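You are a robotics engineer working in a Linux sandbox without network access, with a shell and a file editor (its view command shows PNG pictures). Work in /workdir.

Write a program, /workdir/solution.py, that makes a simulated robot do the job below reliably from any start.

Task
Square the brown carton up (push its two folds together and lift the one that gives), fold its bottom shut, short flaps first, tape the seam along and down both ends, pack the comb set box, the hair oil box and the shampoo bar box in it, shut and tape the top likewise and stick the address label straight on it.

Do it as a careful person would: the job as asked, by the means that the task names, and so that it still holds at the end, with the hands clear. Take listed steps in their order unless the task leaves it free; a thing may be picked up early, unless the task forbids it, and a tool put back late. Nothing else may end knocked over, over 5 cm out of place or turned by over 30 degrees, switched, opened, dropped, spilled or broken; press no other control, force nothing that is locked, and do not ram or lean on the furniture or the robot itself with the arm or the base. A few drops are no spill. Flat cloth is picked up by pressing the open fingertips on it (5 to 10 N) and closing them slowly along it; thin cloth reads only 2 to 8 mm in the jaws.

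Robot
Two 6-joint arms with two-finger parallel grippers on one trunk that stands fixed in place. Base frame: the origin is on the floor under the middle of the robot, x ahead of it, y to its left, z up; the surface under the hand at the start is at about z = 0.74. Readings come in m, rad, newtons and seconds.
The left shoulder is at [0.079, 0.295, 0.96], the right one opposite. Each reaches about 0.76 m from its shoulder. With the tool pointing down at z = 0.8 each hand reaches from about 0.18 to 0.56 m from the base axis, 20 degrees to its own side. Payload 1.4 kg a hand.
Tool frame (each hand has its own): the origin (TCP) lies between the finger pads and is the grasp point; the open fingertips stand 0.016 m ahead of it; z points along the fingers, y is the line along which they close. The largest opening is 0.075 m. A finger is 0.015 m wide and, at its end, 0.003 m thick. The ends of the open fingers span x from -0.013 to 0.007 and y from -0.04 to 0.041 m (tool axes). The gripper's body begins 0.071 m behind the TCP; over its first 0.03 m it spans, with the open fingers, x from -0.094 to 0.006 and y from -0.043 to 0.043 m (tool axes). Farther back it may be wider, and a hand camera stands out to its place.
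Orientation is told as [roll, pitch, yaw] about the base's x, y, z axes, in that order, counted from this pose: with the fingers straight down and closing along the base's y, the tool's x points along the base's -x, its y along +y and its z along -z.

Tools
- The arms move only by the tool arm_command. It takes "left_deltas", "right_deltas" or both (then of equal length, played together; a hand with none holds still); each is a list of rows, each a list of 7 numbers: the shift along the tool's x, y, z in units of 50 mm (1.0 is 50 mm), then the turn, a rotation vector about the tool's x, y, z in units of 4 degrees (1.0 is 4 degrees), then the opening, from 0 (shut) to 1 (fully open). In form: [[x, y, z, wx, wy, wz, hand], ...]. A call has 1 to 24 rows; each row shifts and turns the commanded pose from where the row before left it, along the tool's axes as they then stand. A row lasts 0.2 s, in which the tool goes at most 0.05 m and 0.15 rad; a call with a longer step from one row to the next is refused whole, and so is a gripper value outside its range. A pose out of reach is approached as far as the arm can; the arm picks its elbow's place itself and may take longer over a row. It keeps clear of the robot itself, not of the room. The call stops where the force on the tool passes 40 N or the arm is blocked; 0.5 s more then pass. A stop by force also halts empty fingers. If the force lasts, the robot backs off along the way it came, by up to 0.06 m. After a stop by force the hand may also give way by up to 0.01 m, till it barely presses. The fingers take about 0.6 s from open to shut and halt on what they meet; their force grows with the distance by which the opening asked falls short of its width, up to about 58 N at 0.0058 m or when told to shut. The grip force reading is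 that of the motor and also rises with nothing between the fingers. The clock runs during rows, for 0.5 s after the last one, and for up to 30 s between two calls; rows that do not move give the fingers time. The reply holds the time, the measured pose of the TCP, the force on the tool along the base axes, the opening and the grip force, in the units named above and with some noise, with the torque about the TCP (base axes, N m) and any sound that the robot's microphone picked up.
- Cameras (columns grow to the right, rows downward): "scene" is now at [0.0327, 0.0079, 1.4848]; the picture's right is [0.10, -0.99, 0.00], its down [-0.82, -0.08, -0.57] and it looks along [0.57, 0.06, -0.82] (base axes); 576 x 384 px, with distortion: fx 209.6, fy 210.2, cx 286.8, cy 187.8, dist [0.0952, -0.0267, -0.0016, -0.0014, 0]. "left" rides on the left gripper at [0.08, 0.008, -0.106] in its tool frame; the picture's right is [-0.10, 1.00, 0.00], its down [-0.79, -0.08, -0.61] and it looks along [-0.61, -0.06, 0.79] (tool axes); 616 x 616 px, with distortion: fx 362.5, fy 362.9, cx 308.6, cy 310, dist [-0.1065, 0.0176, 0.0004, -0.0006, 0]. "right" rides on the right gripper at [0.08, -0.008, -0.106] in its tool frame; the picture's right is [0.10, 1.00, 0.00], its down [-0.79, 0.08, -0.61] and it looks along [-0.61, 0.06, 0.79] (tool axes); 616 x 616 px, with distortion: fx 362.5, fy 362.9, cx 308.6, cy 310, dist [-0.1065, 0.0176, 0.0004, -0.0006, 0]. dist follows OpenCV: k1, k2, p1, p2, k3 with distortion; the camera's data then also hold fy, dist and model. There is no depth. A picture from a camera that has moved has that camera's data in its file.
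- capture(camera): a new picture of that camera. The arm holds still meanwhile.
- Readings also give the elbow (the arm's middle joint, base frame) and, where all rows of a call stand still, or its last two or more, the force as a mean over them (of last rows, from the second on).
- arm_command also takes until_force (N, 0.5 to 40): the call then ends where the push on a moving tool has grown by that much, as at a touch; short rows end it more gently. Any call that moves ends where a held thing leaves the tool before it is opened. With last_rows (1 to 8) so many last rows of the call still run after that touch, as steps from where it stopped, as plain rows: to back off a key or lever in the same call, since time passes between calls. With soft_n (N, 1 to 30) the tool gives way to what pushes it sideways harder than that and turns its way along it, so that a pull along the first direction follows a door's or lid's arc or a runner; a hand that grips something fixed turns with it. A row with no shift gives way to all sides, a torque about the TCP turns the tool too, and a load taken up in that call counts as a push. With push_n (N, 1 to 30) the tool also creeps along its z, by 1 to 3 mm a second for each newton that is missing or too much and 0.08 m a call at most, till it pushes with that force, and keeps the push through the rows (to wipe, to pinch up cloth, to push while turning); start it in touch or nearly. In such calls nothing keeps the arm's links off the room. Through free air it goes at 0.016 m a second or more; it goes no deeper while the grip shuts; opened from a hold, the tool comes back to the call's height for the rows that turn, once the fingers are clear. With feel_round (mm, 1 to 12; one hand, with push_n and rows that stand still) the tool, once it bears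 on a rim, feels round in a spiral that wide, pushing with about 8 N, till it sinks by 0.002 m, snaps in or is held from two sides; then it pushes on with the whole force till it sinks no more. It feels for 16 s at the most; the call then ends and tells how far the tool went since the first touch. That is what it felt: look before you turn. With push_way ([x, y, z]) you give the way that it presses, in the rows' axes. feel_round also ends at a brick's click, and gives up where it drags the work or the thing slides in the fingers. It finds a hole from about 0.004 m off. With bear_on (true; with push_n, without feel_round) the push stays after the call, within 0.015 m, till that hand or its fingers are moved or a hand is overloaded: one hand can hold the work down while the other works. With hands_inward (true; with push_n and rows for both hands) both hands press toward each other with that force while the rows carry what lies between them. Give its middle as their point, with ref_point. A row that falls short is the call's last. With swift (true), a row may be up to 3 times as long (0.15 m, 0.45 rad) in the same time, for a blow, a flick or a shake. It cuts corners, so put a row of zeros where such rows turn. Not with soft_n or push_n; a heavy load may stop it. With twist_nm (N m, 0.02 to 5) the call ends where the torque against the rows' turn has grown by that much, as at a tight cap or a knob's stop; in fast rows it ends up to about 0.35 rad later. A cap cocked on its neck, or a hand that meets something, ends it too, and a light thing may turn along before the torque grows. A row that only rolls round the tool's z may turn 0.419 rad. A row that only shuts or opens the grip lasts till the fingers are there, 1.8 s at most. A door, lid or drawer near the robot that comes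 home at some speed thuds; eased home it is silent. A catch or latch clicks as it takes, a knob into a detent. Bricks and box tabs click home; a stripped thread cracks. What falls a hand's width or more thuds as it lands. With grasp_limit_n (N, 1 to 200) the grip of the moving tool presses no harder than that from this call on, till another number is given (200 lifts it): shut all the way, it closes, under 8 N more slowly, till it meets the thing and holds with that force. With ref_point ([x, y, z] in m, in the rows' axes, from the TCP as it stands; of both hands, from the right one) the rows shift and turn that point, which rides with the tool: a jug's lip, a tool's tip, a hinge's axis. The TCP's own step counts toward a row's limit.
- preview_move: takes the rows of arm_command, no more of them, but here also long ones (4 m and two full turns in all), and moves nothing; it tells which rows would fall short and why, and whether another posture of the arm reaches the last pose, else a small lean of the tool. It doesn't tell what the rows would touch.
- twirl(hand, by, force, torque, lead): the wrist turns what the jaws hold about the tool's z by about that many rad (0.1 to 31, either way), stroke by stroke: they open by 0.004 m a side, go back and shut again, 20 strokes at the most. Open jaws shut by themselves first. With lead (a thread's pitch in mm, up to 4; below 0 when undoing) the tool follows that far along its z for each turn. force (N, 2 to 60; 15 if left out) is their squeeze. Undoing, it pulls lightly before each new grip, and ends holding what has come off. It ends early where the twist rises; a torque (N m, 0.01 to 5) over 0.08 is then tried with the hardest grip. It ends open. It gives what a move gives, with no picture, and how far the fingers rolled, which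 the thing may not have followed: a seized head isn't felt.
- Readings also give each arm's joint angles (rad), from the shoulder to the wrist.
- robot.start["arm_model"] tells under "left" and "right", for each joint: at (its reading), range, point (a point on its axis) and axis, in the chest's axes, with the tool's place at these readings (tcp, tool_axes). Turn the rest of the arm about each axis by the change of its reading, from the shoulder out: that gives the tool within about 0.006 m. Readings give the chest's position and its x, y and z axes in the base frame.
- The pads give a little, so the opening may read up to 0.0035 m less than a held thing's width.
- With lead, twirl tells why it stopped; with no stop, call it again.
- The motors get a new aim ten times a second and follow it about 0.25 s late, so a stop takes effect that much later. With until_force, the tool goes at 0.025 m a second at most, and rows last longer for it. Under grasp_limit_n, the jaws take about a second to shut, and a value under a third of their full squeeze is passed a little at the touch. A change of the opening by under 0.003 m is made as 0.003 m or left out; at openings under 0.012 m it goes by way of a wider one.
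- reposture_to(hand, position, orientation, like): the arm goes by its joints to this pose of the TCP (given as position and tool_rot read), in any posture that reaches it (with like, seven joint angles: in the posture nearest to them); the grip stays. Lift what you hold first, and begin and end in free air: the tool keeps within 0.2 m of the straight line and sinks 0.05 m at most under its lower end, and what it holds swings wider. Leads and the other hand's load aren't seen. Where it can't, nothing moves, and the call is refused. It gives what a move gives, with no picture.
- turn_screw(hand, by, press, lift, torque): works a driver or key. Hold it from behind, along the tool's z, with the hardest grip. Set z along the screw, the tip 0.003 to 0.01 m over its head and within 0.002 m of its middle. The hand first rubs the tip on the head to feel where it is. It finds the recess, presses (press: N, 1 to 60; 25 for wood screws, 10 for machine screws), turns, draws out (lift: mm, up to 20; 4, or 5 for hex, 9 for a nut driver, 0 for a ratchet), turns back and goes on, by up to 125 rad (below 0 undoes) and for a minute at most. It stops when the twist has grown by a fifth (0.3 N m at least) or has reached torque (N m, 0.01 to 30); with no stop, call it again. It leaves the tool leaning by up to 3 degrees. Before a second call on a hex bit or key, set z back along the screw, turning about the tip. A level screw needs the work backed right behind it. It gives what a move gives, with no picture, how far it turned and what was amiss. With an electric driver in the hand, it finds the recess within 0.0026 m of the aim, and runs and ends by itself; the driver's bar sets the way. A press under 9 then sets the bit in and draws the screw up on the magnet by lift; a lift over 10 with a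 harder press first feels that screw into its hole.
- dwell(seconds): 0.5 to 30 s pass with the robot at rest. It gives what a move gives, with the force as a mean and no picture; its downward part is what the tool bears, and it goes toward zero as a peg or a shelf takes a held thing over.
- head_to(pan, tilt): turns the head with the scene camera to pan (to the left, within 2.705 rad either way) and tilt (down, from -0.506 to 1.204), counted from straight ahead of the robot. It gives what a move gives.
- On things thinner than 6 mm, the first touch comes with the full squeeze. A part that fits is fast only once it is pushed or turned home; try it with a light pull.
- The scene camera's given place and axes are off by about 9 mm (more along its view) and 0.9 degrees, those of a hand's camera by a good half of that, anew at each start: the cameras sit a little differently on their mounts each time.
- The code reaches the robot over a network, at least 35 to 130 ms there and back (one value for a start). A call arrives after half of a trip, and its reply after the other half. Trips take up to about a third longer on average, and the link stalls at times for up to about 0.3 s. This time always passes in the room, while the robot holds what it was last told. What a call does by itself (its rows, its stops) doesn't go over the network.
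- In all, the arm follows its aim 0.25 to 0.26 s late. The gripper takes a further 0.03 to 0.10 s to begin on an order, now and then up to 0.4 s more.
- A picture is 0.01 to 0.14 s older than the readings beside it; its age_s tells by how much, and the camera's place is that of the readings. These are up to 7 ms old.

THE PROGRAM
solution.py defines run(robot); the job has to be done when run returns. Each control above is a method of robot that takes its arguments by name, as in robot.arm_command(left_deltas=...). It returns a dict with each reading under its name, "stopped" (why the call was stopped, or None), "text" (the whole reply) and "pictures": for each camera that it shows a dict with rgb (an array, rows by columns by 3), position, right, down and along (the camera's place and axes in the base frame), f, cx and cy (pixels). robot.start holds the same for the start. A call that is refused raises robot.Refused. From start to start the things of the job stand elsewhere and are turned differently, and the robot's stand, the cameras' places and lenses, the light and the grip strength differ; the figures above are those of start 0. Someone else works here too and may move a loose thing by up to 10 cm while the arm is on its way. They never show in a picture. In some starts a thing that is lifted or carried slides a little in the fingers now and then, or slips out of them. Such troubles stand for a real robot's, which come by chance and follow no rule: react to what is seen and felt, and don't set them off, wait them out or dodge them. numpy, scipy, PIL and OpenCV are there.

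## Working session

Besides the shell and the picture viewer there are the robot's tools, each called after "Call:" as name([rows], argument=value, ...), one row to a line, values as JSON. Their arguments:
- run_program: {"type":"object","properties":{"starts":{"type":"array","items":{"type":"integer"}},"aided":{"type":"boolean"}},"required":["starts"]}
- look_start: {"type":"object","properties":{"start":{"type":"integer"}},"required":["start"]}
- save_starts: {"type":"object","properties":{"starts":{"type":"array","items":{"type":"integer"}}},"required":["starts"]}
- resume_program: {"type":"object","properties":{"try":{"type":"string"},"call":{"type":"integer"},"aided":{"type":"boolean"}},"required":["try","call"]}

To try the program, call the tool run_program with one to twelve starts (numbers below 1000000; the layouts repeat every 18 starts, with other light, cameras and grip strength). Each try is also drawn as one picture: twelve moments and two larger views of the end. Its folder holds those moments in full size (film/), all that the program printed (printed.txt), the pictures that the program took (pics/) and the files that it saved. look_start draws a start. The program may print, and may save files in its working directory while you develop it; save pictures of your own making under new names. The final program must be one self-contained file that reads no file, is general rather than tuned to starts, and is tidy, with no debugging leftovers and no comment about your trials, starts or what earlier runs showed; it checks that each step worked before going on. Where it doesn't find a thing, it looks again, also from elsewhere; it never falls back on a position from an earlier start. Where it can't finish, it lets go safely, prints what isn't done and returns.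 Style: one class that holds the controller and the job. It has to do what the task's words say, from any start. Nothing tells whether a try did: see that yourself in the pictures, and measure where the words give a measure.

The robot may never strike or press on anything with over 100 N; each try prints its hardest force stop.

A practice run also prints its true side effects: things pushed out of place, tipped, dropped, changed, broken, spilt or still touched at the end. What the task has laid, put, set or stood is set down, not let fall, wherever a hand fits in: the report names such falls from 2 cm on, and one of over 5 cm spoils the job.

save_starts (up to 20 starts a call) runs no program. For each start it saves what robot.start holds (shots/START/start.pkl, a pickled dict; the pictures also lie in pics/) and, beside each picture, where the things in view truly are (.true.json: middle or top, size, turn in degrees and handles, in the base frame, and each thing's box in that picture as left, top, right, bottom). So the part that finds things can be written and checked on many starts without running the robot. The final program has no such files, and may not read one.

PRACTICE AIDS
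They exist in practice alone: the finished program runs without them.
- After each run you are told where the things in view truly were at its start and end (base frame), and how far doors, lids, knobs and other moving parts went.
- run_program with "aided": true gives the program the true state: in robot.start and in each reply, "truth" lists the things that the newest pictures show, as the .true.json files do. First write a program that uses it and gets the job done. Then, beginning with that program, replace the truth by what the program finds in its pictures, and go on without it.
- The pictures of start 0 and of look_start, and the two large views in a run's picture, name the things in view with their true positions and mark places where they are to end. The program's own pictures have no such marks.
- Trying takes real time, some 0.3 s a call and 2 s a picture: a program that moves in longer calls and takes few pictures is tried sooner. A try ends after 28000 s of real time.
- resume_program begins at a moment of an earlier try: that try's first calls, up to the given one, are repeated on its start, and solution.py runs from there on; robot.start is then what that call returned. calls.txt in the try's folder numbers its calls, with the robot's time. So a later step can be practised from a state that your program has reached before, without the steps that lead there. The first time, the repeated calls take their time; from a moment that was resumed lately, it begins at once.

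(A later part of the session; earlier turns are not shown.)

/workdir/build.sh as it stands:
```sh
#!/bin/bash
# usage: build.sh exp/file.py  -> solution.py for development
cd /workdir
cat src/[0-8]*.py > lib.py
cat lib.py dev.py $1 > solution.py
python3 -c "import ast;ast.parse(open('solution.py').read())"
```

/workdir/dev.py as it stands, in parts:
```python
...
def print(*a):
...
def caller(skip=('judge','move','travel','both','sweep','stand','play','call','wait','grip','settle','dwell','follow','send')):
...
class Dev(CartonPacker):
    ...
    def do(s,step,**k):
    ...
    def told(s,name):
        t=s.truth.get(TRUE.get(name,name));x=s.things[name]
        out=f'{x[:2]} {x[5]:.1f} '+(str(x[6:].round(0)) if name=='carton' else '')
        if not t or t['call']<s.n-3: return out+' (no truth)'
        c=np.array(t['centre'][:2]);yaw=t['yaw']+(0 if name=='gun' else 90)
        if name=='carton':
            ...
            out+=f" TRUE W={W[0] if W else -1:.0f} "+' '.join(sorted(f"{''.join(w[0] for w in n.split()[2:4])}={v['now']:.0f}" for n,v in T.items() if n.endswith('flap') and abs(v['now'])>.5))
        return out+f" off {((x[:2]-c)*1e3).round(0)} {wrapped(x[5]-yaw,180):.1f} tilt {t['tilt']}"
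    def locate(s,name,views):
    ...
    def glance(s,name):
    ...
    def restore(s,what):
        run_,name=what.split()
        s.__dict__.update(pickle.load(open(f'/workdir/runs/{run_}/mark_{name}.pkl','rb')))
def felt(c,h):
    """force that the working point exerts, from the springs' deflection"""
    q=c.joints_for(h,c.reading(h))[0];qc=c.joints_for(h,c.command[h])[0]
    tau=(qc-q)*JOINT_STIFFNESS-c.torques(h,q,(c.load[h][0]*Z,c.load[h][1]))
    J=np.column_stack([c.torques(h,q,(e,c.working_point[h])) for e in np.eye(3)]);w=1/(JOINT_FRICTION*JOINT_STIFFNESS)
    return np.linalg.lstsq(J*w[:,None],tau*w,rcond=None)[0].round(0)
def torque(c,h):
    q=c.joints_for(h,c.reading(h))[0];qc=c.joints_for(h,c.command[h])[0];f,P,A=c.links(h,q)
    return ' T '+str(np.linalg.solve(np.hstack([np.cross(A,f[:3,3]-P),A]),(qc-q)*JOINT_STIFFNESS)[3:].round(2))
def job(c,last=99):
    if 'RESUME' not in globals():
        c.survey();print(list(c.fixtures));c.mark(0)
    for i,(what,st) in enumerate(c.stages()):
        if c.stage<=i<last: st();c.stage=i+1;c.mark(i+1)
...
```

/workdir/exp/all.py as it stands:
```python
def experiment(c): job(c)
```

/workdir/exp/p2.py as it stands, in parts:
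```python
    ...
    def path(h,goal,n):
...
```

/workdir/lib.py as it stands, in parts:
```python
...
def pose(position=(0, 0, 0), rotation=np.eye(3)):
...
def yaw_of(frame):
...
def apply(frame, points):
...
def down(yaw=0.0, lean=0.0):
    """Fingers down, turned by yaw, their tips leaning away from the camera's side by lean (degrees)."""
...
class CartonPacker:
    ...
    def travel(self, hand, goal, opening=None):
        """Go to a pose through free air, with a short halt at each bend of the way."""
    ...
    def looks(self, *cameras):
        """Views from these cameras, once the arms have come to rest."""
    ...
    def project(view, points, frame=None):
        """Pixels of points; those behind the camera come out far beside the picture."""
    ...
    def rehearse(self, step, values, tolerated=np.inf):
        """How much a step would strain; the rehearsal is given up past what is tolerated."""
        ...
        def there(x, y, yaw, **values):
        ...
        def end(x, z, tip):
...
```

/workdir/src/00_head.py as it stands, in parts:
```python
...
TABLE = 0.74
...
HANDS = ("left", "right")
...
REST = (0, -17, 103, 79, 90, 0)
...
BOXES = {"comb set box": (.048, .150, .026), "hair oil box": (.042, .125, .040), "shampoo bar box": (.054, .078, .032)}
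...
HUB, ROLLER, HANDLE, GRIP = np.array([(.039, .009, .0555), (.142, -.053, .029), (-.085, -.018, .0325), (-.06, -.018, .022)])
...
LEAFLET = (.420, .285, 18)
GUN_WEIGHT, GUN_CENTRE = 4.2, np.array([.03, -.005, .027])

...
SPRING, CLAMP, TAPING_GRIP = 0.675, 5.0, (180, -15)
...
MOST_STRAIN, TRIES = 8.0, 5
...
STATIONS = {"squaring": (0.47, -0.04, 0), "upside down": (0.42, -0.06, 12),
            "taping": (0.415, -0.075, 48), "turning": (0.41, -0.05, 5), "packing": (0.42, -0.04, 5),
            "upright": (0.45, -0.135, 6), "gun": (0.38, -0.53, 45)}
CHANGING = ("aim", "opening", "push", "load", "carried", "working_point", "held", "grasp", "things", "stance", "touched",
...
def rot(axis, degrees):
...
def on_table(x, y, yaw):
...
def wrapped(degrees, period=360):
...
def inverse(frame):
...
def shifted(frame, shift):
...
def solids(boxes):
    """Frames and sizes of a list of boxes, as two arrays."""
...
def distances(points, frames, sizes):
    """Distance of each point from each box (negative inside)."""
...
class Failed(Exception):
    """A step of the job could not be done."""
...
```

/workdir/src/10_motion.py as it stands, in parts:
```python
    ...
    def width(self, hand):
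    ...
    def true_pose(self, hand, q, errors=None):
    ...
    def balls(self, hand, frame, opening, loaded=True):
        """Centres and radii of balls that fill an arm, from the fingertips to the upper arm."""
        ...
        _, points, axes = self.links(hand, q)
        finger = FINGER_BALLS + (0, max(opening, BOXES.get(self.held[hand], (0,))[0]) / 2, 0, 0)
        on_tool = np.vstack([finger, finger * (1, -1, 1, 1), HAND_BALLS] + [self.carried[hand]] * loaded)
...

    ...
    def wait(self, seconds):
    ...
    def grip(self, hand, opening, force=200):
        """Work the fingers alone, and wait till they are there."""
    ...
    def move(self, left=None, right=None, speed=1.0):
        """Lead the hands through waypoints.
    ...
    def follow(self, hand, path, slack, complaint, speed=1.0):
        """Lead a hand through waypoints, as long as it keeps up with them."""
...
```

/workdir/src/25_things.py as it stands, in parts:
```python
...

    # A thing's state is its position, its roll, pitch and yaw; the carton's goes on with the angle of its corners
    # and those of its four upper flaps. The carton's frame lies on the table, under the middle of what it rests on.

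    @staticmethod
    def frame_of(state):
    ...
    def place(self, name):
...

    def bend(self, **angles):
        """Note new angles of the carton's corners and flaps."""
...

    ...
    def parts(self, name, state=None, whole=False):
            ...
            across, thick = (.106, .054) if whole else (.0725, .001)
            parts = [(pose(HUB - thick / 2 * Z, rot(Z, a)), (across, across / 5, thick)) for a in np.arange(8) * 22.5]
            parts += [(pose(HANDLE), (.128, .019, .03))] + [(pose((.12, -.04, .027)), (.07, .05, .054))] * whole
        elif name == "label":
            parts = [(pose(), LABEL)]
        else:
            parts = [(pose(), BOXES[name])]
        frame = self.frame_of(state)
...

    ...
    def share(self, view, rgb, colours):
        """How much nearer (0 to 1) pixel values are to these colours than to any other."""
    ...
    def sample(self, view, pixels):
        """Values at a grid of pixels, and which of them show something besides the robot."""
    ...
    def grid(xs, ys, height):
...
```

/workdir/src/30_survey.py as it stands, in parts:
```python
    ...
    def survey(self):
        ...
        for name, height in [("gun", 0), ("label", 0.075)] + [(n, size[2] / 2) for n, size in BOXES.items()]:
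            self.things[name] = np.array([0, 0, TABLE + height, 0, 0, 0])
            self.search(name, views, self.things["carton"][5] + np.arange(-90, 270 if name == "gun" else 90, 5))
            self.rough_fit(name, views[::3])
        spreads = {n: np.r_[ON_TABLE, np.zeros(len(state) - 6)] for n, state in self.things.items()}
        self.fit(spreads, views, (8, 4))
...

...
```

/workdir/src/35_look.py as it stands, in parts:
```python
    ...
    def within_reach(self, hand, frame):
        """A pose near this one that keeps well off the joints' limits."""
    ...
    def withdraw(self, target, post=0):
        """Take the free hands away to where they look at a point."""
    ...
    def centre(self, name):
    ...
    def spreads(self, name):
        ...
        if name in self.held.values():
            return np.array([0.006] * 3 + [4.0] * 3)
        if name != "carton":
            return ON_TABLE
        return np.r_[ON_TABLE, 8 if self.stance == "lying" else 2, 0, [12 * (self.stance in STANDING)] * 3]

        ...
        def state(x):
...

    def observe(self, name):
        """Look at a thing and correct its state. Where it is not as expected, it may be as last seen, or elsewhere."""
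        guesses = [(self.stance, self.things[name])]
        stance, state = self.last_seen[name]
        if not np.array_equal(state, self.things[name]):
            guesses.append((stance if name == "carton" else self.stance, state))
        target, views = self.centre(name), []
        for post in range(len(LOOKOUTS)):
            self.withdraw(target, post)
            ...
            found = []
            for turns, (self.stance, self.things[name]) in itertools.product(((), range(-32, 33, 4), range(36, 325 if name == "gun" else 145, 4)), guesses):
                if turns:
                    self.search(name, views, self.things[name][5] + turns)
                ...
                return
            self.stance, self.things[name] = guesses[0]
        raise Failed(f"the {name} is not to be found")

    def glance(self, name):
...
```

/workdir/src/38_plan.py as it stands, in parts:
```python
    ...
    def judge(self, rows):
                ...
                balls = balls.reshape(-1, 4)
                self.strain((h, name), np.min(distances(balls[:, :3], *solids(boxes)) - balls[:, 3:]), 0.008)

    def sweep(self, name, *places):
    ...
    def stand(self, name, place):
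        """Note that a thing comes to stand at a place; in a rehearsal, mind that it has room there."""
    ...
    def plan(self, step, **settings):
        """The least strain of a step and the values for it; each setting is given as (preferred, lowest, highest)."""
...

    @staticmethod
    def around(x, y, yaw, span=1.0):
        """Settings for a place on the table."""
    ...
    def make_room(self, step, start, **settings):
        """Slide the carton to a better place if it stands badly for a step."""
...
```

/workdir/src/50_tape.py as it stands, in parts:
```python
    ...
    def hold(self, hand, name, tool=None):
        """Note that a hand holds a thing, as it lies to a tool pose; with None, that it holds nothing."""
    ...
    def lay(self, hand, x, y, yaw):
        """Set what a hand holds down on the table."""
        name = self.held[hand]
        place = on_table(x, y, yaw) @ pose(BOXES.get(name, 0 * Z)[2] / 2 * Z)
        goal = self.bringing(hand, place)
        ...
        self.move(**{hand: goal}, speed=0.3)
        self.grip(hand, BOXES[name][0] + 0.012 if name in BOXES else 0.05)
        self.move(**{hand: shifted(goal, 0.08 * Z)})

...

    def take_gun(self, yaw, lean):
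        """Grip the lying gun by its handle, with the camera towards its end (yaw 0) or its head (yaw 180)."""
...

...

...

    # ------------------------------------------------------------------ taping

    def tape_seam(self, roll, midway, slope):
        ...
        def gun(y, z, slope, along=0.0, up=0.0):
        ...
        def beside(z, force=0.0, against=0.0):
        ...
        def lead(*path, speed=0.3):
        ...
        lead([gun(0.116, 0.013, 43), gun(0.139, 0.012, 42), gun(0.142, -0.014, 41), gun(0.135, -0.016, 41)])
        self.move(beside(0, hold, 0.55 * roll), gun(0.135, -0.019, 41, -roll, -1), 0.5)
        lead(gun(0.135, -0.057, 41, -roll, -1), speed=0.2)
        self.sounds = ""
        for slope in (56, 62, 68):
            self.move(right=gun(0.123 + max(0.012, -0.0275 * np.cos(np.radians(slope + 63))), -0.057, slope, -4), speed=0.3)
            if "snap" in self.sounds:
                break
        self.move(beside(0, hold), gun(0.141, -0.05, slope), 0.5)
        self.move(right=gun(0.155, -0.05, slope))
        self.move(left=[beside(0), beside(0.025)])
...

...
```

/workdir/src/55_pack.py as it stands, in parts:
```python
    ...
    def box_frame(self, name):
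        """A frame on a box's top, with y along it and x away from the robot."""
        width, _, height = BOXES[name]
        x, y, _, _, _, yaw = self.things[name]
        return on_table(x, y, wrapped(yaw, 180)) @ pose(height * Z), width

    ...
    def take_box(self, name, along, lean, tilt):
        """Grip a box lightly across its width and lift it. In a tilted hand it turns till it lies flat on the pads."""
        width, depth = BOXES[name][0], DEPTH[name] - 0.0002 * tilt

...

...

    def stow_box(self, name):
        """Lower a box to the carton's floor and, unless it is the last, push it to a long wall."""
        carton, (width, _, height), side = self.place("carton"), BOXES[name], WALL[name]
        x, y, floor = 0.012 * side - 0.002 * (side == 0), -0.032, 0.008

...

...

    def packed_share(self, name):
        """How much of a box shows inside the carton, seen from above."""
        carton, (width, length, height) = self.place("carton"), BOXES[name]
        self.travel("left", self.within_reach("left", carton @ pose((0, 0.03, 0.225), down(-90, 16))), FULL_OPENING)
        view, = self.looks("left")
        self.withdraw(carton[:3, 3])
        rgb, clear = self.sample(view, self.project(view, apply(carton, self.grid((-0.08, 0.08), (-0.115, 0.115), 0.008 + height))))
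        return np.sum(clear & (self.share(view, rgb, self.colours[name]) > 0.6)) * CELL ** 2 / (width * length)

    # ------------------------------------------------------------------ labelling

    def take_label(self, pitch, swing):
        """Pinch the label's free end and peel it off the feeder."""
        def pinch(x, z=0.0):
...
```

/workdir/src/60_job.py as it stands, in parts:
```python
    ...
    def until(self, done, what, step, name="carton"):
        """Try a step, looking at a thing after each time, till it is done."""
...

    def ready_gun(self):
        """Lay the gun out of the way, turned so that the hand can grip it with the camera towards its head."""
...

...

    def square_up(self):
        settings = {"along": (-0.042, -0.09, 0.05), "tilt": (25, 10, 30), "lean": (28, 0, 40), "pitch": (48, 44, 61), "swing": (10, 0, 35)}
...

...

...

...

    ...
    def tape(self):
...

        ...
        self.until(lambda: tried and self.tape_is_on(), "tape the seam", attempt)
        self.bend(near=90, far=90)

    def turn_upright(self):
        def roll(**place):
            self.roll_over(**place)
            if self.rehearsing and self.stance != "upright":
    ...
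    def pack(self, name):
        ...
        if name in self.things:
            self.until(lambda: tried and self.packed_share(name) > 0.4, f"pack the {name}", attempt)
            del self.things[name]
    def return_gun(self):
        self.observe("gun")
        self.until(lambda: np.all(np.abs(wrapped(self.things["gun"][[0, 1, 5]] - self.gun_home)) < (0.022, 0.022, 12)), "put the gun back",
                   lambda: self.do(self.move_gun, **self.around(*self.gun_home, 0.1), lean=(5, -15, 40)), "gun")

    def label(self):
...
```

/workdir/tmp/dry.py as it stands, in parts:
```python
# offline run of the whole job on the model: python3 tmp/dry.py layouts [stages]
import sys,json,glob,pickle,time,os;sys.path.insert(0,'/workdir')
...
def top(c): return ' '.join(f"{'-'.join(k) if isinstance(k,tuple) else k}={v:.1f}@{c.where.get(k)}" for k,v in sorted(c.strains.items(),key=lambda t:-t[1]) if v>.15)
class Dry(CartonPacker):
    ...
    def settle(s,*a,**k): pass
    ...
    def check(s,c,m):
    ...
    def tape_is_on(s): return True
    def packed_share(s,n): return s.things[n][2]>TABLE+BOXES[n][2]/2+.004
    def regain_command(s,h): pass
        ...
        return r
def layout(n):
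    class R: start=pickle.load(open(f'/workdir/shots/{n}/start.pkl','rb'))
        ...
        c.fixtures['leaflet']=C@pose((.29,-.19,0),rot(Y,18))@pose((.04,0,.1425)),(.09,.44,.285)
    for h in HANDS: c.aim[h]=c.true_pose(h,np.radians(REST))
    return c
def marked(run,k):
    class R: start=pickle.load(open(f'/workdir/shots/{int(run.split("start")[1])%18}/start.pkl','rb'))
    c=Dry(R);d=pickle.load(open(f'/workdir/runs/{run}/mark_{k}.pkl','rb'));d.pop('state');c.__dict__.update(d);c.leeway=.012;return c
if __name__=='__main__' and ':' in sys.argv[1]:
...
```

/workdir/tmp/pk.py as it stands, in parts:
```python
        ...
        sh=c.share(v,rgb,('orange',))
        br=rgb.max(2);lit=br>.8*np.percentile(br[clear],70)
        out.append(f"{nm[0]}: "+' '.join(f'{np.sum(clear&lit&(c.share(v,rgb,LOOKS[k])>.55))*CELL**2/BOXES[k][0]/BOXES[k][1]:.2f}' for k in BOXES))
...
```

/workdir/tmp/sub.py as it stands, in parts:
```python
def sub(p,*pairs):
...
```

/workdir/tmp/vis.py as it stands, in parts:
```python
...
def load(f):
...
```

View /workdir/tmp/m.png

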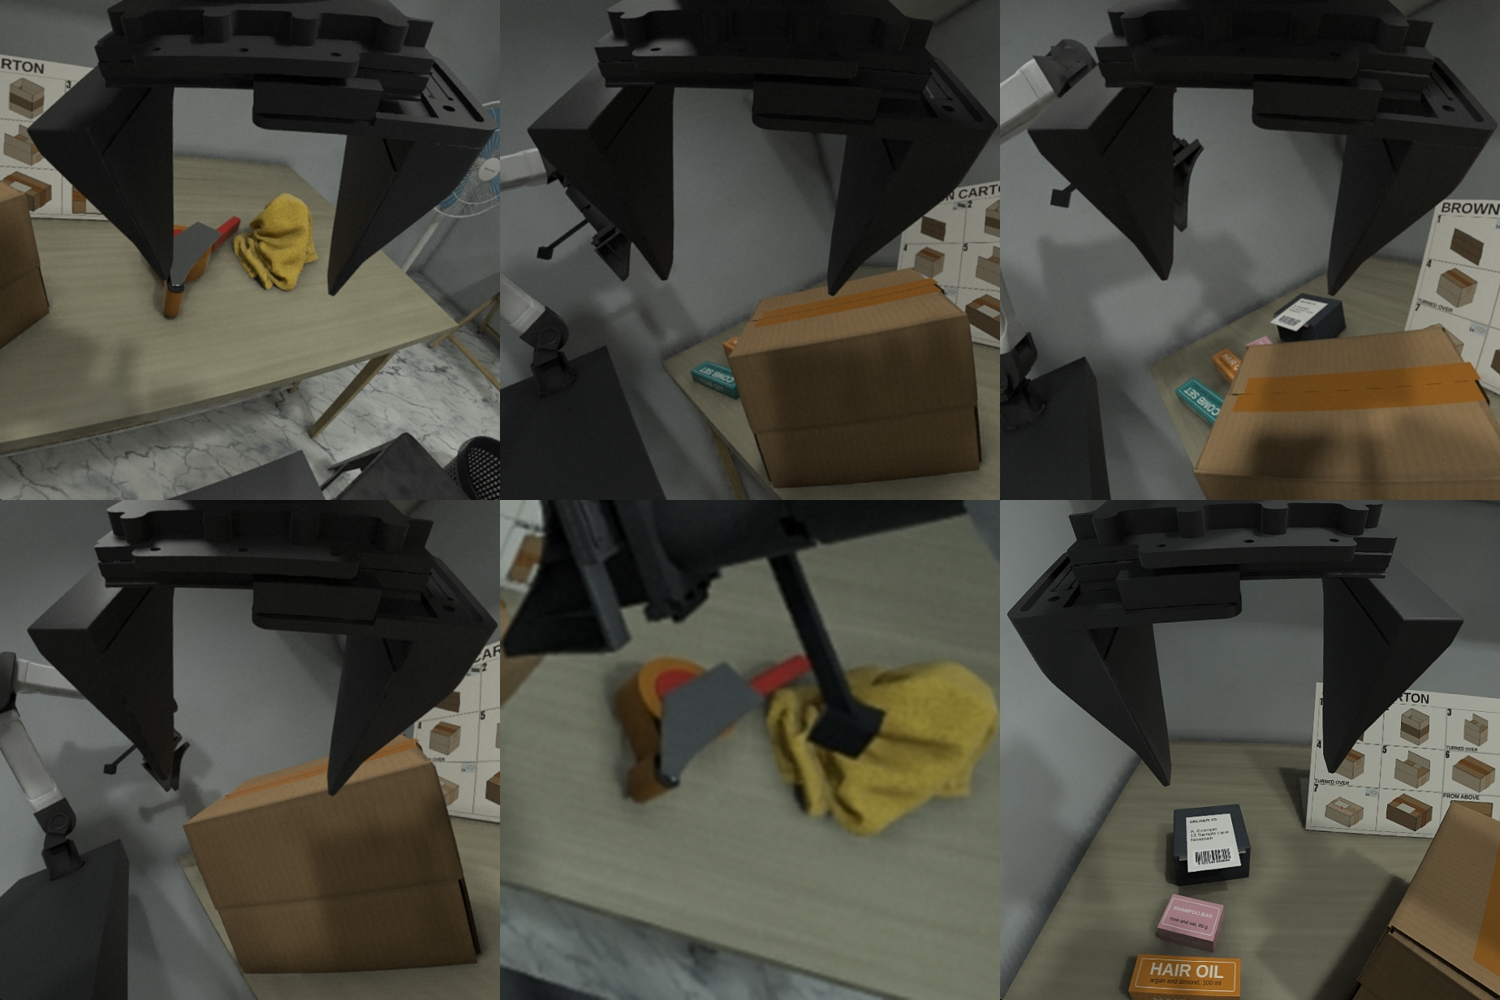

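```bash
cd /workdir && cp -r src old/src_080 && cat tmp/sub.py && python3 - <<'EOF'
import sys;sys.path.insert(0,'tmp')
from sub import sub
sub('src/10_motion.py','finger = FINGER_BALLS + (0, max(opening, BOXES.get(self.held[hand], (0,))[0]) / 2, 0, 0)',
 'finger = FINGER_BALLS + (0, max(opening, self.size(self.held[hand])[0]) / 2, 0, 0)')
sub('src/25_things.py','''    # A thing's state is its position, its roll, pitch and yaw; the carton's goes on with the angle of its corners
    # and those of its four upper flaps. The carton's frame lies on the table, under the middle of what it rests on.
''','''    # A thing's state is its position, its roll, pitch and yaw. A box's goes on with its size; the carton's with the
    # angle of its corners and those of its four upper flaps. The carton's frame lies on the table, under the middle
    # of what it rests on.
''','''    def bend(self, **angles):''','''    def size(self, name):
        """A box's width, length and height, as it lies."""
        return self.things[name][6:] if name in BOXES else np.zeros(3)

    def bend(self, **angles):''',
'parts = [(pose(), BOXES[name])]','parts = [(pose(), state[6:])]')
sub('src/30_survey.py','self.things[name] = np.array([0, 0, TABLE + height, 0, 0, 0])','self.things[name] = np.r_[0, 0, TABLE + height, 0, 0, 0, BOXES.get(name, ())]',
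 'spreads = {n: np.r_[ON_TABLE, np.zeros(len(state) - 6)] for n, state in self.things.items()}','spreads = {n: np.pad(ON_TABLE, (0, len(state) - 6)) for n, state in self.things.items()}')
sub('src/50_tape.py','pose(BOXES.get(name, 0 * Z)[2] / 2 * Z)','pose(self.size(name)[2] / 2 * Z)','BOXES[name][0] + 0.012 if','self.size(name)[0] + 0.012 if',
'''        self.move(beside(0, hold, 0.55 * roll), gun(0.135, -0.019, 41, -roll, -1), 0.5)
        lead(gun(0.135, -0.057, 41, -roll, -1), speed=0.2)
''','''        self.sounds = ""
        for force in roll + np.array([0, 1.2, 2.4]):
            self.move(beside(0, hold, 0.55 * force), gun(0.135, -0.019, 41, -force, -1), 0.5)
            if "rip" in self.sounds:
                break
        lead(gun(0.135, -0.057, 41, -force, -1), speed=0.2)
''')
sub('src/55_pack.py','width, _, height = BOXES[name]\n        x, y, _, _, _, yaw = self.things[name]','x, y, _, _, _, yaw, width, _, height = self.things[name]',
'width, depth = BOXES[name][0], DEPTH','width, depth = self.size(name)[0], DEPTH',
'self.place("carton"), BOXES[name], WALL[name]','self.place("carton"), self.size(name), WALL[name]',
'''    def packed_share(self, name):
        """How much of a box shows inside the carton, seen from above."""
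        carton, (width, length, height) = self.place("carton"), BOXES[name]
        self.travel("left", self.within_reach("left", carton @ pose((0, 0.03, 0.225), down(-90, 16))), FULL_OPENING)
        view, = self.looks("left")
        self.withdraw(carton[:3, 3])
        rgb, clear = self.sample(view, self.project(view, apply(carton, self.grid((-0.08, 0.08), (-0.115, 0.115), 0.008 + height))))
        return np.sum(clear & (self.share(view, rgb, self.colours[name]) > 0.6)) * CELL ** 2 / (width * length)
''','''    def packed_share(self, name):
        """How much of a box shows inside the carton, seen from above. Shade is left out: it looks orange there."""
        def above(along, lean):
            self.travel("left", carton @ pose((0, along, 0.225), down(-90, lean)), FULL_OPENING)

        carton, (width, length, height) = self.place("carton"), BOXES[name]
        self.do(above, along=(0.03, -0.02, 0.05), lean=(16, 0, 30))
        view, = self.looks("left")
        self.withdraw(carton[:3, 3])
        rgb, clear = self.sample(view, self.project(view, apply(carton, self.grid((-0.08, 0.08), (-0.115, 0.115), 0.008 + height))))
        lit = rgb.max(2) > 0.65 * np.percentile(rgb.max(2), 72)
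        return np.sum(clear & lit & (self.share(view, rgb, self.colours[name]) > 0.55)) * CELL ** 2 / (width * length)
''')
sub('src/60_job.py','self.packed_share(name) > 0.4','self.packed_share(name) > 0.25')
sub('src/35_look.py','''            return np.array([0.006] * 3 + [4.0] * 3)
        if name != "carton":
            return ON_TABLE
''','''            return np.array([0.006] * 3 + [4.0] * 3)
        if name != "carton":
            return np.pad(ON_TABLE, (0, len(self.things[name]) - 6))
''')
EOF
grep -n "BOXES" src/*.py | cut -c1-170; sed -i 's/lit=br>.8\*np.percentile(br\[clear\],70)/lit=br>.65*np.percentile(br,72)/' tmp/pk.py; python3 tmp/pk.py
```

```text
def sub(p,*pairs):
    p='/workdir/'+p if not p.startswith('/') else p
    s=open(p).read()
    for a,b in zip(pairs[::2],pairs[1::2]):
        assert a in s,(p,a)
        s=s.replace(a,b)
    open(p,'w').write(s)
src/00_head.py:70:BOXES = {"comb set box": (.048, .150, .026), "hair oil box": (.042, .125, .040), "shampoo bar box": (.054, .078, .032)}
src/25_things.py:22:        return self.things[name][6:] if name in BOXES else np.zeros(3)
src/30_survey.py:15:        for name, height in [("gun", 0), ("label", 0.075)] + [(n, size[2] / 2) for n, size in BOXES.items()]:
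src/30_survey.py:16:            self.things[name] = np.r_[0, 0, TABLE + height, 0, 0, 0, BOXES.get(name, ())]
src/38_plan.py:52:            self.strain((name, "table"), apply(inverse(self.table_corner), place[:3, 3])[0] - 0.06 * (name not in BOXES) - 0.01, 0.03)
src/50_tape.py:35:        self.grip(hand, self.size(name)[0] + 0.012 if name in BOXES else 0.05)
src/55_pack.py:81:        carton, (width, length, height) = self.place("carton"), BOXES[name]
src/60_job.py:156:            neighbour = next((n for n in BOXES if WALL[name] > 0 > WALL[n] and n in self.things), None)
src/60_job.py:192:                ("turn it over", self.turn_upright), *[(f"pack the {name}", functools.partial(self.pack, name)) for name in BOXES],
078_start30 c: 0.00 0.00 0.00 | c: 0.71 0.00 0.00 | h: 0.72 0.85 0.00 | s: 0.58 0.71 0.95
078_start32 c: 0.67 0.00 0.00 | h: 0.66 0.70 0.00 | s: 0.65 0.59 1.00
078_start33 c: 0.67 0.00 0.00 | h: 0.65 0.67 0.00 | s: 0.51 0.58 0.98
078_start34 c: 0.66 0.00 0.00 | h: 0.66 0.74 0.00 | s: 0.63 0.59 0.93
078_start36 c: 0.74 0.00 0.00 | h: 0.68 0.73 0.00 | s: 0.54 0.74 0.99
078_start37 c: 0.71 0.00 0.00 | h: 0.70 0.69 0.00 | s: 0.62 0.78 0.99
078_start38 c: 0.74 0.00 0.00 | h: 0.72 0.83 0.00 | s: 0.45 0.76 1.02
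078_start39 c: 0.70 0.00 0.00 | h: 0.68 0.80 0.00 | s: 0.76 0.78 0.00 | s: 0.66 0.57 1.00
078_start41 c: 0.80 0.00 0.00 | h: 0.78 0.65 0.00 | s: 0.72 0.63 0.96
078_start42 c: 0.60 0.00 0.00 | h: 0.57 0.88 0.00 | s: 0.42 0.81 0.89
078_start44 c: 0.78 0.00 0.00 | h: 0.78 0.70 0.00 | s: 0.69 0.66 1.01
078_start49 h: 0.00 0.53 0.00 | c: 0.00 0.53 0.00 | c: 0.74 0.56 0.00 | s: 0.78 0.55 0.00 | s: 0.72 0.42 1.02
```

```bash
cd /workdir && python3 - <<'EOF'
import sys;sys.path.insert(0,'tmp')
from sub import sub
sub('src/00_head.py','GUN_WEIGHT, GUN_CENTRE = 4.2, np.array([.03, -.005, .027])','GUN_WEIGHT, GUN_CENTRE, GUN_HEIGHT = 4.2, np.array([.03, -.005, .027]), 0.057')
sub('src/25_things.py','''            parts = [(pose(HUB - thick / 2 * Z, rot(Z, a)), (across, across / 5, thick)) for a in np.arange(8) * 22.5]
''','''            parts = [(pose(HUB - thick / 2 * Z, rot(Z, a)), (across, across / 5, thick)) for a in np.arange(8) * 22.5]
            if abs(state[3]) > 90 and not whole:
                # From below, the gun's plate hides most of its hub.
                parts = [(pose((HUB[0], HUB[1] + y, 0.003)), (2 * np.sqrt(.037 ** 2 - y ** 2), .009, .001)) for y in (.014, .023, .032)]
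''')
sub('src/35_look.py','''    def observe(self, name):
        """Look at a thing and correct its state. Where it is not as expected, it may be as last seen, or elsewhere."""
        guesses = [(self.stance, self.things[name])]
''','''    def tipped(self, name):
        """The states of a thing that lies on another of its sides."""
        x, y, z, roll, _, yaw, *size = self.things[name]
        if name == "gun":
            return [np.array([x, y, 2 * TABLE + GUN_HEIGHT - z, 180 - abs(roll), 0, yaw])]
        sizes = [s for s in itertools.permutations(size) if s[0] < s[1] and s[2] < 0.1 and s != tuple(size)] if name in BOXES else []
        return [np.r_[x, y, TABLE + s[2] / 2, 0, 0, yaw, s] for s in sizes]

    def observe(self, name):
        """Look at a thing and correct its state. Where it is not as expected, it may be as last seen, elsewhere or tipped."""
        guesses = [(self.stance, self.things[name])]
''','''        target, views = self.centre(name), []
''','''        target, views, half = self.centre(name), [], 180 if name == "gun" else 90
        tries = [*itertools.product(((), range(-32, 33, 4), range(36, 2 * half - 35, 4)), guesses),
                 *[(range(-half, half, 4), (self.stance, state)) for state in self.tipped(name)]]
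''','''            for turns, (self.stance, self.things[name]) in itertools.product(((), range(-32, 33, 4), range(36, 325 if name == "gun" else 145, 4)), guesses):
''','''            for turns, (self.stance, self.things[name]) in tries:
''','''                return
            self.stance, self.things[name] = guesses[0]
''','''                return
            target = self.centre(name)
            self.stance, self.things[name] = guesses[0]
''')
sub('src/50_tape.py','place = on_table(x, y, yaw) @ pose(self.size(name)[2] / 2 * Z)','place = self.frame_of(np.r_[x, y, self.things[name][2:5], yaw])')
s=open('src/50_tape.py').read()
a=s.index('    def take_gun(');b=s.index('    # ------------------------------------------------------------------ taping')
s=s[:a]+'''    def on_handle(self, back=0.0):
        """A level frame in the gun's handle, with x towards its head."""
        return on_table(*apply(self.place("gun"), GRIP - back * X)[:2], self.things["gun"][5]) @ pose(GRIP[2] * Z)

    def grip_gun(self, rotation, back=0.0, up=0.0, force=200):
        """Close the fingers on the lying gun's handle."""
        def handle(over=0.0):
            return self.on_handle(back) @ pose((up + over) * Z, rotation)

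        self.touched = ("gun",)
        self.travel("right", handle(0.06), 0.055)
        self.glance("gun")
        self.gun_home = self.gun_home or tuple(self.things["gun"][[0, 1, 5]])
        self.move(right=handle(0.045))
        self.settle("right")
        self.move(right=handle(), speed=0.5)
        self.settle("right")
        self.move(right=0.03 + 0.04 * abs(rotation[2, 1]))
        self.grip("right", 0.0, force)
        self.check(0.012 < self.width("right") < 0.028 + 0.03 * abs(rotation[2, 1]), "the gun's handle is not in the fingers")

    def take_gun(self, yaw, lean, tilt=0.0):
        """Lift the gun, with the camera towards its end (yaw 0) or its head (yaw 180). In a tilted hand it turns till
        its handle lies flat on the pads."""
        self.grip_gun(rot(X, tilt) @ down(yaw, lean), up=0.00015 * abs(tilt))
        self.hold("right", "gun", self.on_handle() @ pose(0.00015 * abs(tilt) * Z, down(yaw, lean)))
        self.move(right=[shifted(self.aim["right"], up * Z) for up in (0.025, 0.06 + 0.001 * abs(tilt))], speed=0.4)

    def move_gun(self, end, x, y, yaw, lean, tilt):
        self.take_gun(end, lean, tilt)
        self.lay("right", x, y, yaw)

    def flip_gun(self, end, first, last):
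        """Turn the gun end over end. Its handle swivels in a light grip while its head stays on the table.

        The stages give its slope, how far ahead its head is and how hard the hand bears down; first and last are leans.
        """
        back, up, length = 0.065, 0.006, 0.279
        stages = [(20, .27, 0), (40, .23, 0), (55, .18, 0), (68, .18, 2), (80, .18, 3), (90, .18, 3), (100, .18, 3), (112, .18, 3),
                  (124, .18, 2), (136, .18, 0), (150, .13, 0), (165, .1, 0), (180, .09, 0)]

        def swung(slope, head, press):
            point = head * X + rot(Y, slope) @ (-length, 0, 0.028 * np.sign(90 - slope)) + (0.028 * np.sign(slope - 90), 0, up - 0.028)
            return start @ pose(point, down(end, first + (last - first) * slope / 180)), -press * Z

        self.grip_gun(down(end, first), back, up, 14)
        start = self.on_handle(back)
        self.stand("gun", start @ pose(((0.118 + length) / 2, 0, GUN_HEIGHT / 2 - GRIP[2]), rot(Y, 180))
                   @ pose(((0.118 + length) / -2, 0, GRIP[2] - GUN_HEIGHT / 2)) @ inverse(start) @ self.place("gun"))
        self.move(right=[swung(*stage) for stage in stages], speed=0.4)
        self.grip("right", 0.05)
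        self.move(right=shifted(self.aim["right"], 0.08 * Z))

'''+s[b:]
open('src/50_tape.py','w').write(s)
s=open('src/60_job.py').read()
a=s.index('    def ready_gun(');b=s.index('    def square_up(')
s=s[:a]+'''    def bring_gun(self, place, span, then):
        """Move the gun to about a place where the next step can follow. If it has fallen on its back, flip it first."""
        def moved(end, **values):
            self.move_gun(end, **values)
            if self.rehearsing:
                then()

        if abs(self.things["gun"][3]) > 90:
            flips, leans = [functools.partial(self.flip_gun, end) for end in (0, 180)], {"first": (0, -25, 40), "last": (0, -25, 40)}
            strain, flip, values = self.choose(flips, **leans)
            if strain < 2:
                return flip(**values)
            place, span, then = STATIONS["flipping"], 1.0, functools.partial(self.flip_gun, 0, 0, 0)
        moves = [functools.partial(moved, end) for end in (0, 180)]
        settings = {**self.around(*place, span), "lean": (5, -25, 55), "tilt": (0, -25, 25)}
        strain, move, _ = self.choose(moves, **settings)
        if strain > MOST_STRAIN / 2:
            self.make_room(move, self.things["carton"][[0, 1, 5]], **settings)
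        self.do(move, **settings)

    def ready_gun(self):
        """Lay the gun out of the way, turned so that the hand can grip it with the camera towards its head."""
        def ready():
            x, y, _, roll, _, _ = self.things["gun"]
            return self.gun_home and abs(roll) < 90 and np.all(np.abs((x, y) - np.array(STATIONS["gun"][:2])) < 0.18) and self.plan(take)[0] < 2

        take = functools.partial(self.take_gun, *TAPING_GRIP)
        self.observe("gun")
        self.until(ready, "lay the gun ready", lambda: self.bring_gun(STATIONS["gun"], 1.0, take), "gun")

'''+s[b:]
open('src/60_job.py','w').write(s)
sub('src/60_job.py','''        self.until(lambda: np.all(np.abs(wrapped(self.things["gun"][[0, 1, 5]] - self.gun_home)) < (0.022, 0.022, 12)), "put the gun back",
                   lambda: self.do(self.move_gun, **self.around(*self.gun_home, 0.1), lean=(5, -15, 40)), "gun")
''','''        self.until(lambda: np.all(np.abs(wrapped(self.things["gun"][[0, 1, 5, 3]] - (*self.gun_home, 0))) < (0.022, 0.022, 12, 90)),
                   "put the gun back", lambda: self.bring_gun(self.gun_home, 0.1, lambda: None), "gun")
''','''        self.bend(near=90, far=90)

    def turn_upright''','''        self.bend(near=90, far=90)
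        if self.stance == "upside down":
            self.ready_gun()

    def turn_upright''')
sub('src/38_plan.py','''    @staticmethod
    def around(''','''    def choose(self, steps, **settings):
        """The strain, the step and the values of the first of these steps that is easy, or else of the easiest."""
        planned = []
        for step in steps:
            strain, values = self.plan(step, **settings)
            planned.append((strain, step, values))
            if strain < 1:
                break
        return min(planned, key=lambda p: p[0])

    @staticmethod
    def around(''','''                self.strain((h, name), np.min(distances(balls[:, :3], *solids(boxes)) - balls[:, 3:]), 0.008)
''','''                gap = np.min(distances(balls[:, :3], *solids(boxes)) - balls[:, 3:])
                self.strain((h, name), max(gap, gap / 8) if name.startswith("cloth") else gap, 0.008)
''')
sub('src/00_head.py','"gun": (0.38, -0.53, 45)}','"gun": (0.38, -0.53, 45), "flipping": (0.38, -0.45, 0)}')
sub('tmp/dry.py',"    for h in HANDS: c.aim[h]=c.true_pose(h,np.radians(REST))\n    return c","    for h in HANDS: c.aim[h]=c.true_pose(h,np.radians(REST))\n    return sized(c)",
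 "c.leeway=.012;return c","c.leeway=.012;return sized(c)","def layout(n):","def sized(c):\n    for k in BOXES:\n        if k in c.things: c.things[k]=np.r_[c.things[k][:6],BOXES[k]]\n    return c\ndef layout(n):",
 "s.things[n][2]>TABLE+BOXES[n][2]/2+.004","s.things[n][2]>TABLE+s.size(n)[2]/2+.004")
sub('dev.py',"        s.__dict__.update(pickle.load(open(f'/workdir/runs/{run_}/mark_{name}.pkl','rb')))\n","""        s.__dict__.update(pickle.load(open(f'/workdir/runs/{run_}/mark_{name}.pkl','rb')))
        for k in BOXES:
            if k in s.things and len(s.things[k])==6: s.things[k]=np.r_[s.things[k],BOXES[k]];s.last_seen[k]=s.stance,s.things[k]
    drops=[]
    def send(s,deltas,sent=None):
        super().send(deltas,sent)
        if s.rehearsing or not s.drops: return
        stage,name,k=s.drops[0];h='right' if name=='gun' else 'left'
        s.carry=getattr(s,'carry',0)+1 if s.held[h]==name and s.stage>=stage else 0
        if s.carry>=k:
            s.drops=s.drops[1:];print(f'  DROP #{s.n}',name,caller())
            super().send({h+'_deltas':[[0]*6+[.9]]});s.wait(2);super().send({h+'_deltas':[[0]*7]});s.opening[h]=0;s.carry=0
            raise Failed('let fall on purpose')
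""","""        return out+f" off {((x[:2]-c)*1e3).round(0)} {wrapped(x[5]-yaw,180):.1f} tilt {t['tilt']}\"""","""        return out+f" off {((x[:2]-c)*1e3).round(0)} {wrapped(x[5]-yaw,180):.1f} tilt {t['tilt']}"+(f" z {t['centre'][2]} mine {x[2:5]} {x[6:]}" if name!='carton' and (t['tilt']>5 or x[3]) else '')""")
EOF
./build.sh exp/all.py; for n in 0 8; do python3 -u tmp/dry.py $n 1 0 & done; wait; grep -n MARK runs/078_start44/log.txt
```

```text
LAYOUT 0 [ 0.482 -0.039  1.045] gun [ 0.476 -0.408  1.267]
LAYOUT 8 [0.363 0.099 4.167] gun [  0.383  -0.334 -15.801]
   moved(0,) 0.00 {'x': 0.38, 'y': -0.53, 'yaw': 45.0, 'lean': 5.0, 'tilt': 0.0}  0s
   0s
   moved(0,) 0.00 {'x': 0.304, 'y': -0.466, 'yaw': 46.0, 'lean': 5.0, 'tilt': 2.0}  1s
   2s
2:=== MARK 0 at call 61 t=53 cpu=40
17:=== MARK 1 at call 96 t=120 cpu=42
44:=== MARK 2 at call 154 t=240 cpu=68
53:=== MARK 3 at call 179 t=278 cpu=70
113:=== MARK 4 at call 310 t=467 cpu=83
177:=== MARK 5 at call 420 t=642 cpu=94
200:=== MARK 6 at call 464 t=711 cpu=97
223:=== MARK 7 at call 514 t=778 cpu=99
246:=== MARK 8 at call 567 t=845 cpu=100
270:=== MARK 9 at call 629 t=928 cpu=108
341:=== MARK 10 at call 793 t=1170 cpu=145
418:=== MARK 11 at call 927 t=1392 cpu=176
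433:=== MARK 12 at call 965 t=1436 cpu=178
454:=== MARK 13 at call 1015 t=1502 cpu=182
```

```bash
cd /workdir && python3 - <<'EOF'
import sys;sys.path.insert(0,'tmp')
from sub import sub
sub('src/60_job.py','''        def moved(end, **values):
            self.move_gun(end, **values)
            if self.rehearsing:
                then()

        if abs(self.things["gun"][3]) > 90:
            flips, leans = [functools.partial(self.flip_gun, end) for end in (0, 180)], {"first": (0, -25, 40), "last": (0, -25, 40)}
            strain, flip, values = self.choose(flips, **leans)
            if strain < 2:
                return flip(**values)
            place, span, then = STATIONS["flipping"], 1.0, functools.partial(self.flip_gun, 0, 0, 0)
        moves = [functools.partial(moved, end) for end in (0, 180)]
        settings = {**self.around(*place, span), "lean": (5, -25, 55), "tilt": (0, -25, 25)}
''','''        def moved(end, x, y, yaw, lean, tilt, **values):
            self.move_gun(end, x, y, yaw, lean, tilt)
            if self.rehearsing:
                then(**values)

        leans = {}
        if abs(self.things["gun"][3]) > 90:
            leans = {"first": (0, -25, 40), "last": (20, -25, 50)}
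            strain, flip, values = self.choose([functools.partial(self.flip_gun, end) for end in (0, 180)], **leans)
            if strain < 2:
                return flip(**values)
            place, span, then = STATIONS["flipping"], 1.0, functools.partial(self.flip_gun, 0)
        moves = [functools.partial(moved, end) for end in (0, 180)]
        settings = {**self.around(*place, span), "lean": (5, -25, 55), "tilt": (0, -25, 25), **leans}
''')
EOF
./build.sh exp/all.py; cat > tmp/dg.py <<'EOF'
import sys;sys.path.insert(0,'/workdir/tmp')
from dry import *
def flipdry(s,*a,**k):
    if not s.rehearsing: print('   flip',a,{n:round(v) for n,v in k.items()},s.things['gun'][[0,1,5]])
    CartonPacker.flip_gun(s,*a,**k)
Dry.flip_gun=flipdry
if sys.argv[1]=='scan':
  for run in ('078_start44','078_start36','078_start33'):
    c=marked(run,4);c.stand('carton',on_table(*STATIONS['taping']));print(run,c.table_corner[:2,3],yaw_of(c.table_corner).round(),[(k,v[0][:2,3],np.round(v[1],2)) for k,v in c.fixtures.items() if 'cloth' in k])
    for yaw in range(-180,180,30):
        def st(x,y,yaw,**v): c.stand('gun',c.frame_of([x,y,TABLE+GUN_HEIGHT,180,0,yaw]));c.flip_gun(0,**v)
        s,v=c.plan(st,x=(.38,.2,.6),y=(-.42,-.65,-.2),yaw=(yaw,yaw-15,yaw+15),first=(0,-25,40),last=(20,-25,50));print('  ',round(s,2),np.array(list(v.values())),top(c))
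else:
  rng=np.random.default_rng(int(sys.argv[1]))
  for i in range(int(sys.argv[2])):
    run=rng.choice(['078_start44','078_start36','078_start33','078_start30','078_start41']);c=marked(run,4);c.stand('carton',on_table(*STATIONS['taping']));c.quiet=0
    while 1:
        f=rng.integers(2);c.things['gun']=np.array([rng.uniform(.35,.66),rng.uniform(-.5,-.15),TABLE+f*GUN_HEIGHT,180*f,0,rng.uniform(-180,180)])
        if c.rehearse(lambda:c.stand('gun',c.place('gun')),{})<1: break
    print(run,c.things['gun']);t=time.time()
    try: c.ready_gun()
    except (Failed,RuntimeError) as e: print('   FAILED',e)
    print(f'   {time.time()-t:.0f}s')
EOF
python3 -u tmp/dg.py scan
```

```text
078_start44 [0.168 0.528] 0.0 [('cloth 4', array([ 0.46 , -0.668]), array([0.22, 0.37, 0.07]))]
   29.93 [   0.296   -0.48  -165.     -25.     -19.525] gun-table=14.4@flip_gun+15 right-reach=13.4@flip_gun+17 right-cloth 4=1.5@grip_gun+11 gun-cloth 4=0.6@st+0
   4.59 [   0.327   -0.412 -135.     -24.063  -10.984] gun-table=2.2@flip_gun+15 right-reach=1.6@flip_gun+17 gun-cloth 4=0.8@flip_gun+15
   0.1 [   0.297   -0.325 -105.     -23.504   22.586] 
   0.0 [  0.267  -0.332 -88.654  -1.112  21.077] 
   0.5 [  0.256  -0.23  -57.672 -25.     30.919] gun-table=0.2@st+0
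   0 [  0.376  -0.345 -30.539  -1.364  44.105] 
   9.76 [ 0.206 -0.471 15.    27.511  2.759] right-body=4.7@grip_gun+11 gun-table=4.2@st+0 gun-cloth 4=0.9@flip_gun+15
   0 [ 0.34  -0.417 28.44  -2.275 29.049] 
   0.21 [  0.26   -0.477  58.307 -25.     41.811] 
   0.14 [ 0.267 -0.266 91.146  0.969 12.234] 
   0.95 [  0.331  -0.278 108.713 -24.875  15.149] gun-carton=0.6@flip_gun+15 right-body=0.2@flip_gun+17 right-carton=0.2@flip_gun+19
   16.84 [  0.432  -0.221 135.    -18.591  16.226] right-reach=10.7@flip_gun+17 gun-carton=2.4@st+0 right-body=1.9@flip_gun+17 right-carton=1.9@flip_gun+17
078_start36 [0.264 0.428] 0.0 [('cloth 4', array([ 0.555, -0.725]), array([0.18, 0.31, 0.07]))]
   26.83 [   0.451   -0.528 -165.     -25.      16.815] right-reach=21.5@flip_gun+17 gun-table=3.4@flip_gun+15 right-cloth 4=1.2@grip_gun+11 gun-cloth 4=0.7@flip_gun+15
   3.11 [   0.469   -0.477 -140.33   -25.       0.487] right-reach=2.9@flip_gun+17
   1.58 [   0.391   -0.389 -107.619  -25.      34.267] right-reach=1.2@flip_gun+17 gun-table=0.3@flip_gun+15
   0.02 [  0.365  -0.421 -89.985  -1.136  32.382] 
   0.0 [  0.39   -0.337 -48.126  -3.58   47.   ] 
   0 [  0.373  -0.396 -30.49   -0.98   49.563] 
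   0.01 [ 0.361 -0.493  0.001  0.602 50.   ] 
   0.0 [ 0.363 -0.445 33.694 -1.865 31.393] 
   0.01 [ 0.377 -0.446 50.26   4.885 24.358] 
   5.23 [ 0.366 -0.2   99.213  9.866 10.981] gun-carton=2.4@st+0 right-carton=2.2@flip_gun+19 gun-table=0.5@flip_gun+15
   6.54 [  0.347  -0.28  108.575 -25.      5.241] gun-table=4.5@flip_gun+15 gun-carton=1.2@flip_gun+15 right-carton=0.6@flip_gun+17 right-reach=0.3@flip_gun+17
   37.7 [  0.464  -0.2   135.    -25.     50.   ] right-carton=24.6@flip_gun+17 right-reach=11.0@flip_gun+17 gun-carton=2.1@st+0
078_start33 [0.168 0.48 ] 0.0 [('cloth 4', array([ 0.455, -0.694]), array([0.21, 0.33, 0.07]))]
   22.88 [   0.303   -0.524 -165.     -25.     -12.412] gun-table=12.8@flip_gun+15 right-reach=7.9@flip_gun+17 right-cloth 4=1.4@grip_gun+11 gun-cloth 4=0.8@st+0
   2.04 [   0.358   -0.428 -135.     -25.      -2.43 ] right-reach=1.3@flip_gun+17 gun-cloth 4=0.6@st+0 gun-table=0.2@flip_gun+15
   0.26 [   0.314   -0.398 -113.548  -10.556   15.862] gun-table=0.2@flip_gun+15
   0.0 [  0.268  -0.378 -89.425  -1.27   18.92 ] 
   9.87 [  0.292  -0.211 -61.447  24.396  -0.544] right-carton=7.2@grip_gun+6 right-body=1.6@grip_gun+11 right-reach=1.1@grip_gun+6
   0 [  0.373  -0.374 -33.052   2.039  44.016] 
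   0 [ 0.365 -0.462  9.443 -0.775 45.236] 
   0 [ 0.323 -0.445 32.31   6.716 16.148] 
   0.07 [  0.261  -0.516  56.524 -25.     22.241] 
   0.18 [ 0.264 -0.261 91.084 -0.88  13.257] 
   0.72 [  0.329  -0.281 107.561 -21.375  11.031] gun-carton=0.4@flip_gun+15
   17.86 [  0.437  -0.217 135.    -22.439  16.863] right-reach=9.8@flip_gun+17 right-carton=5.2@grip_gun+11 gun-carton=2.0@st+0 right-body=0.8@flip_gun+17
```

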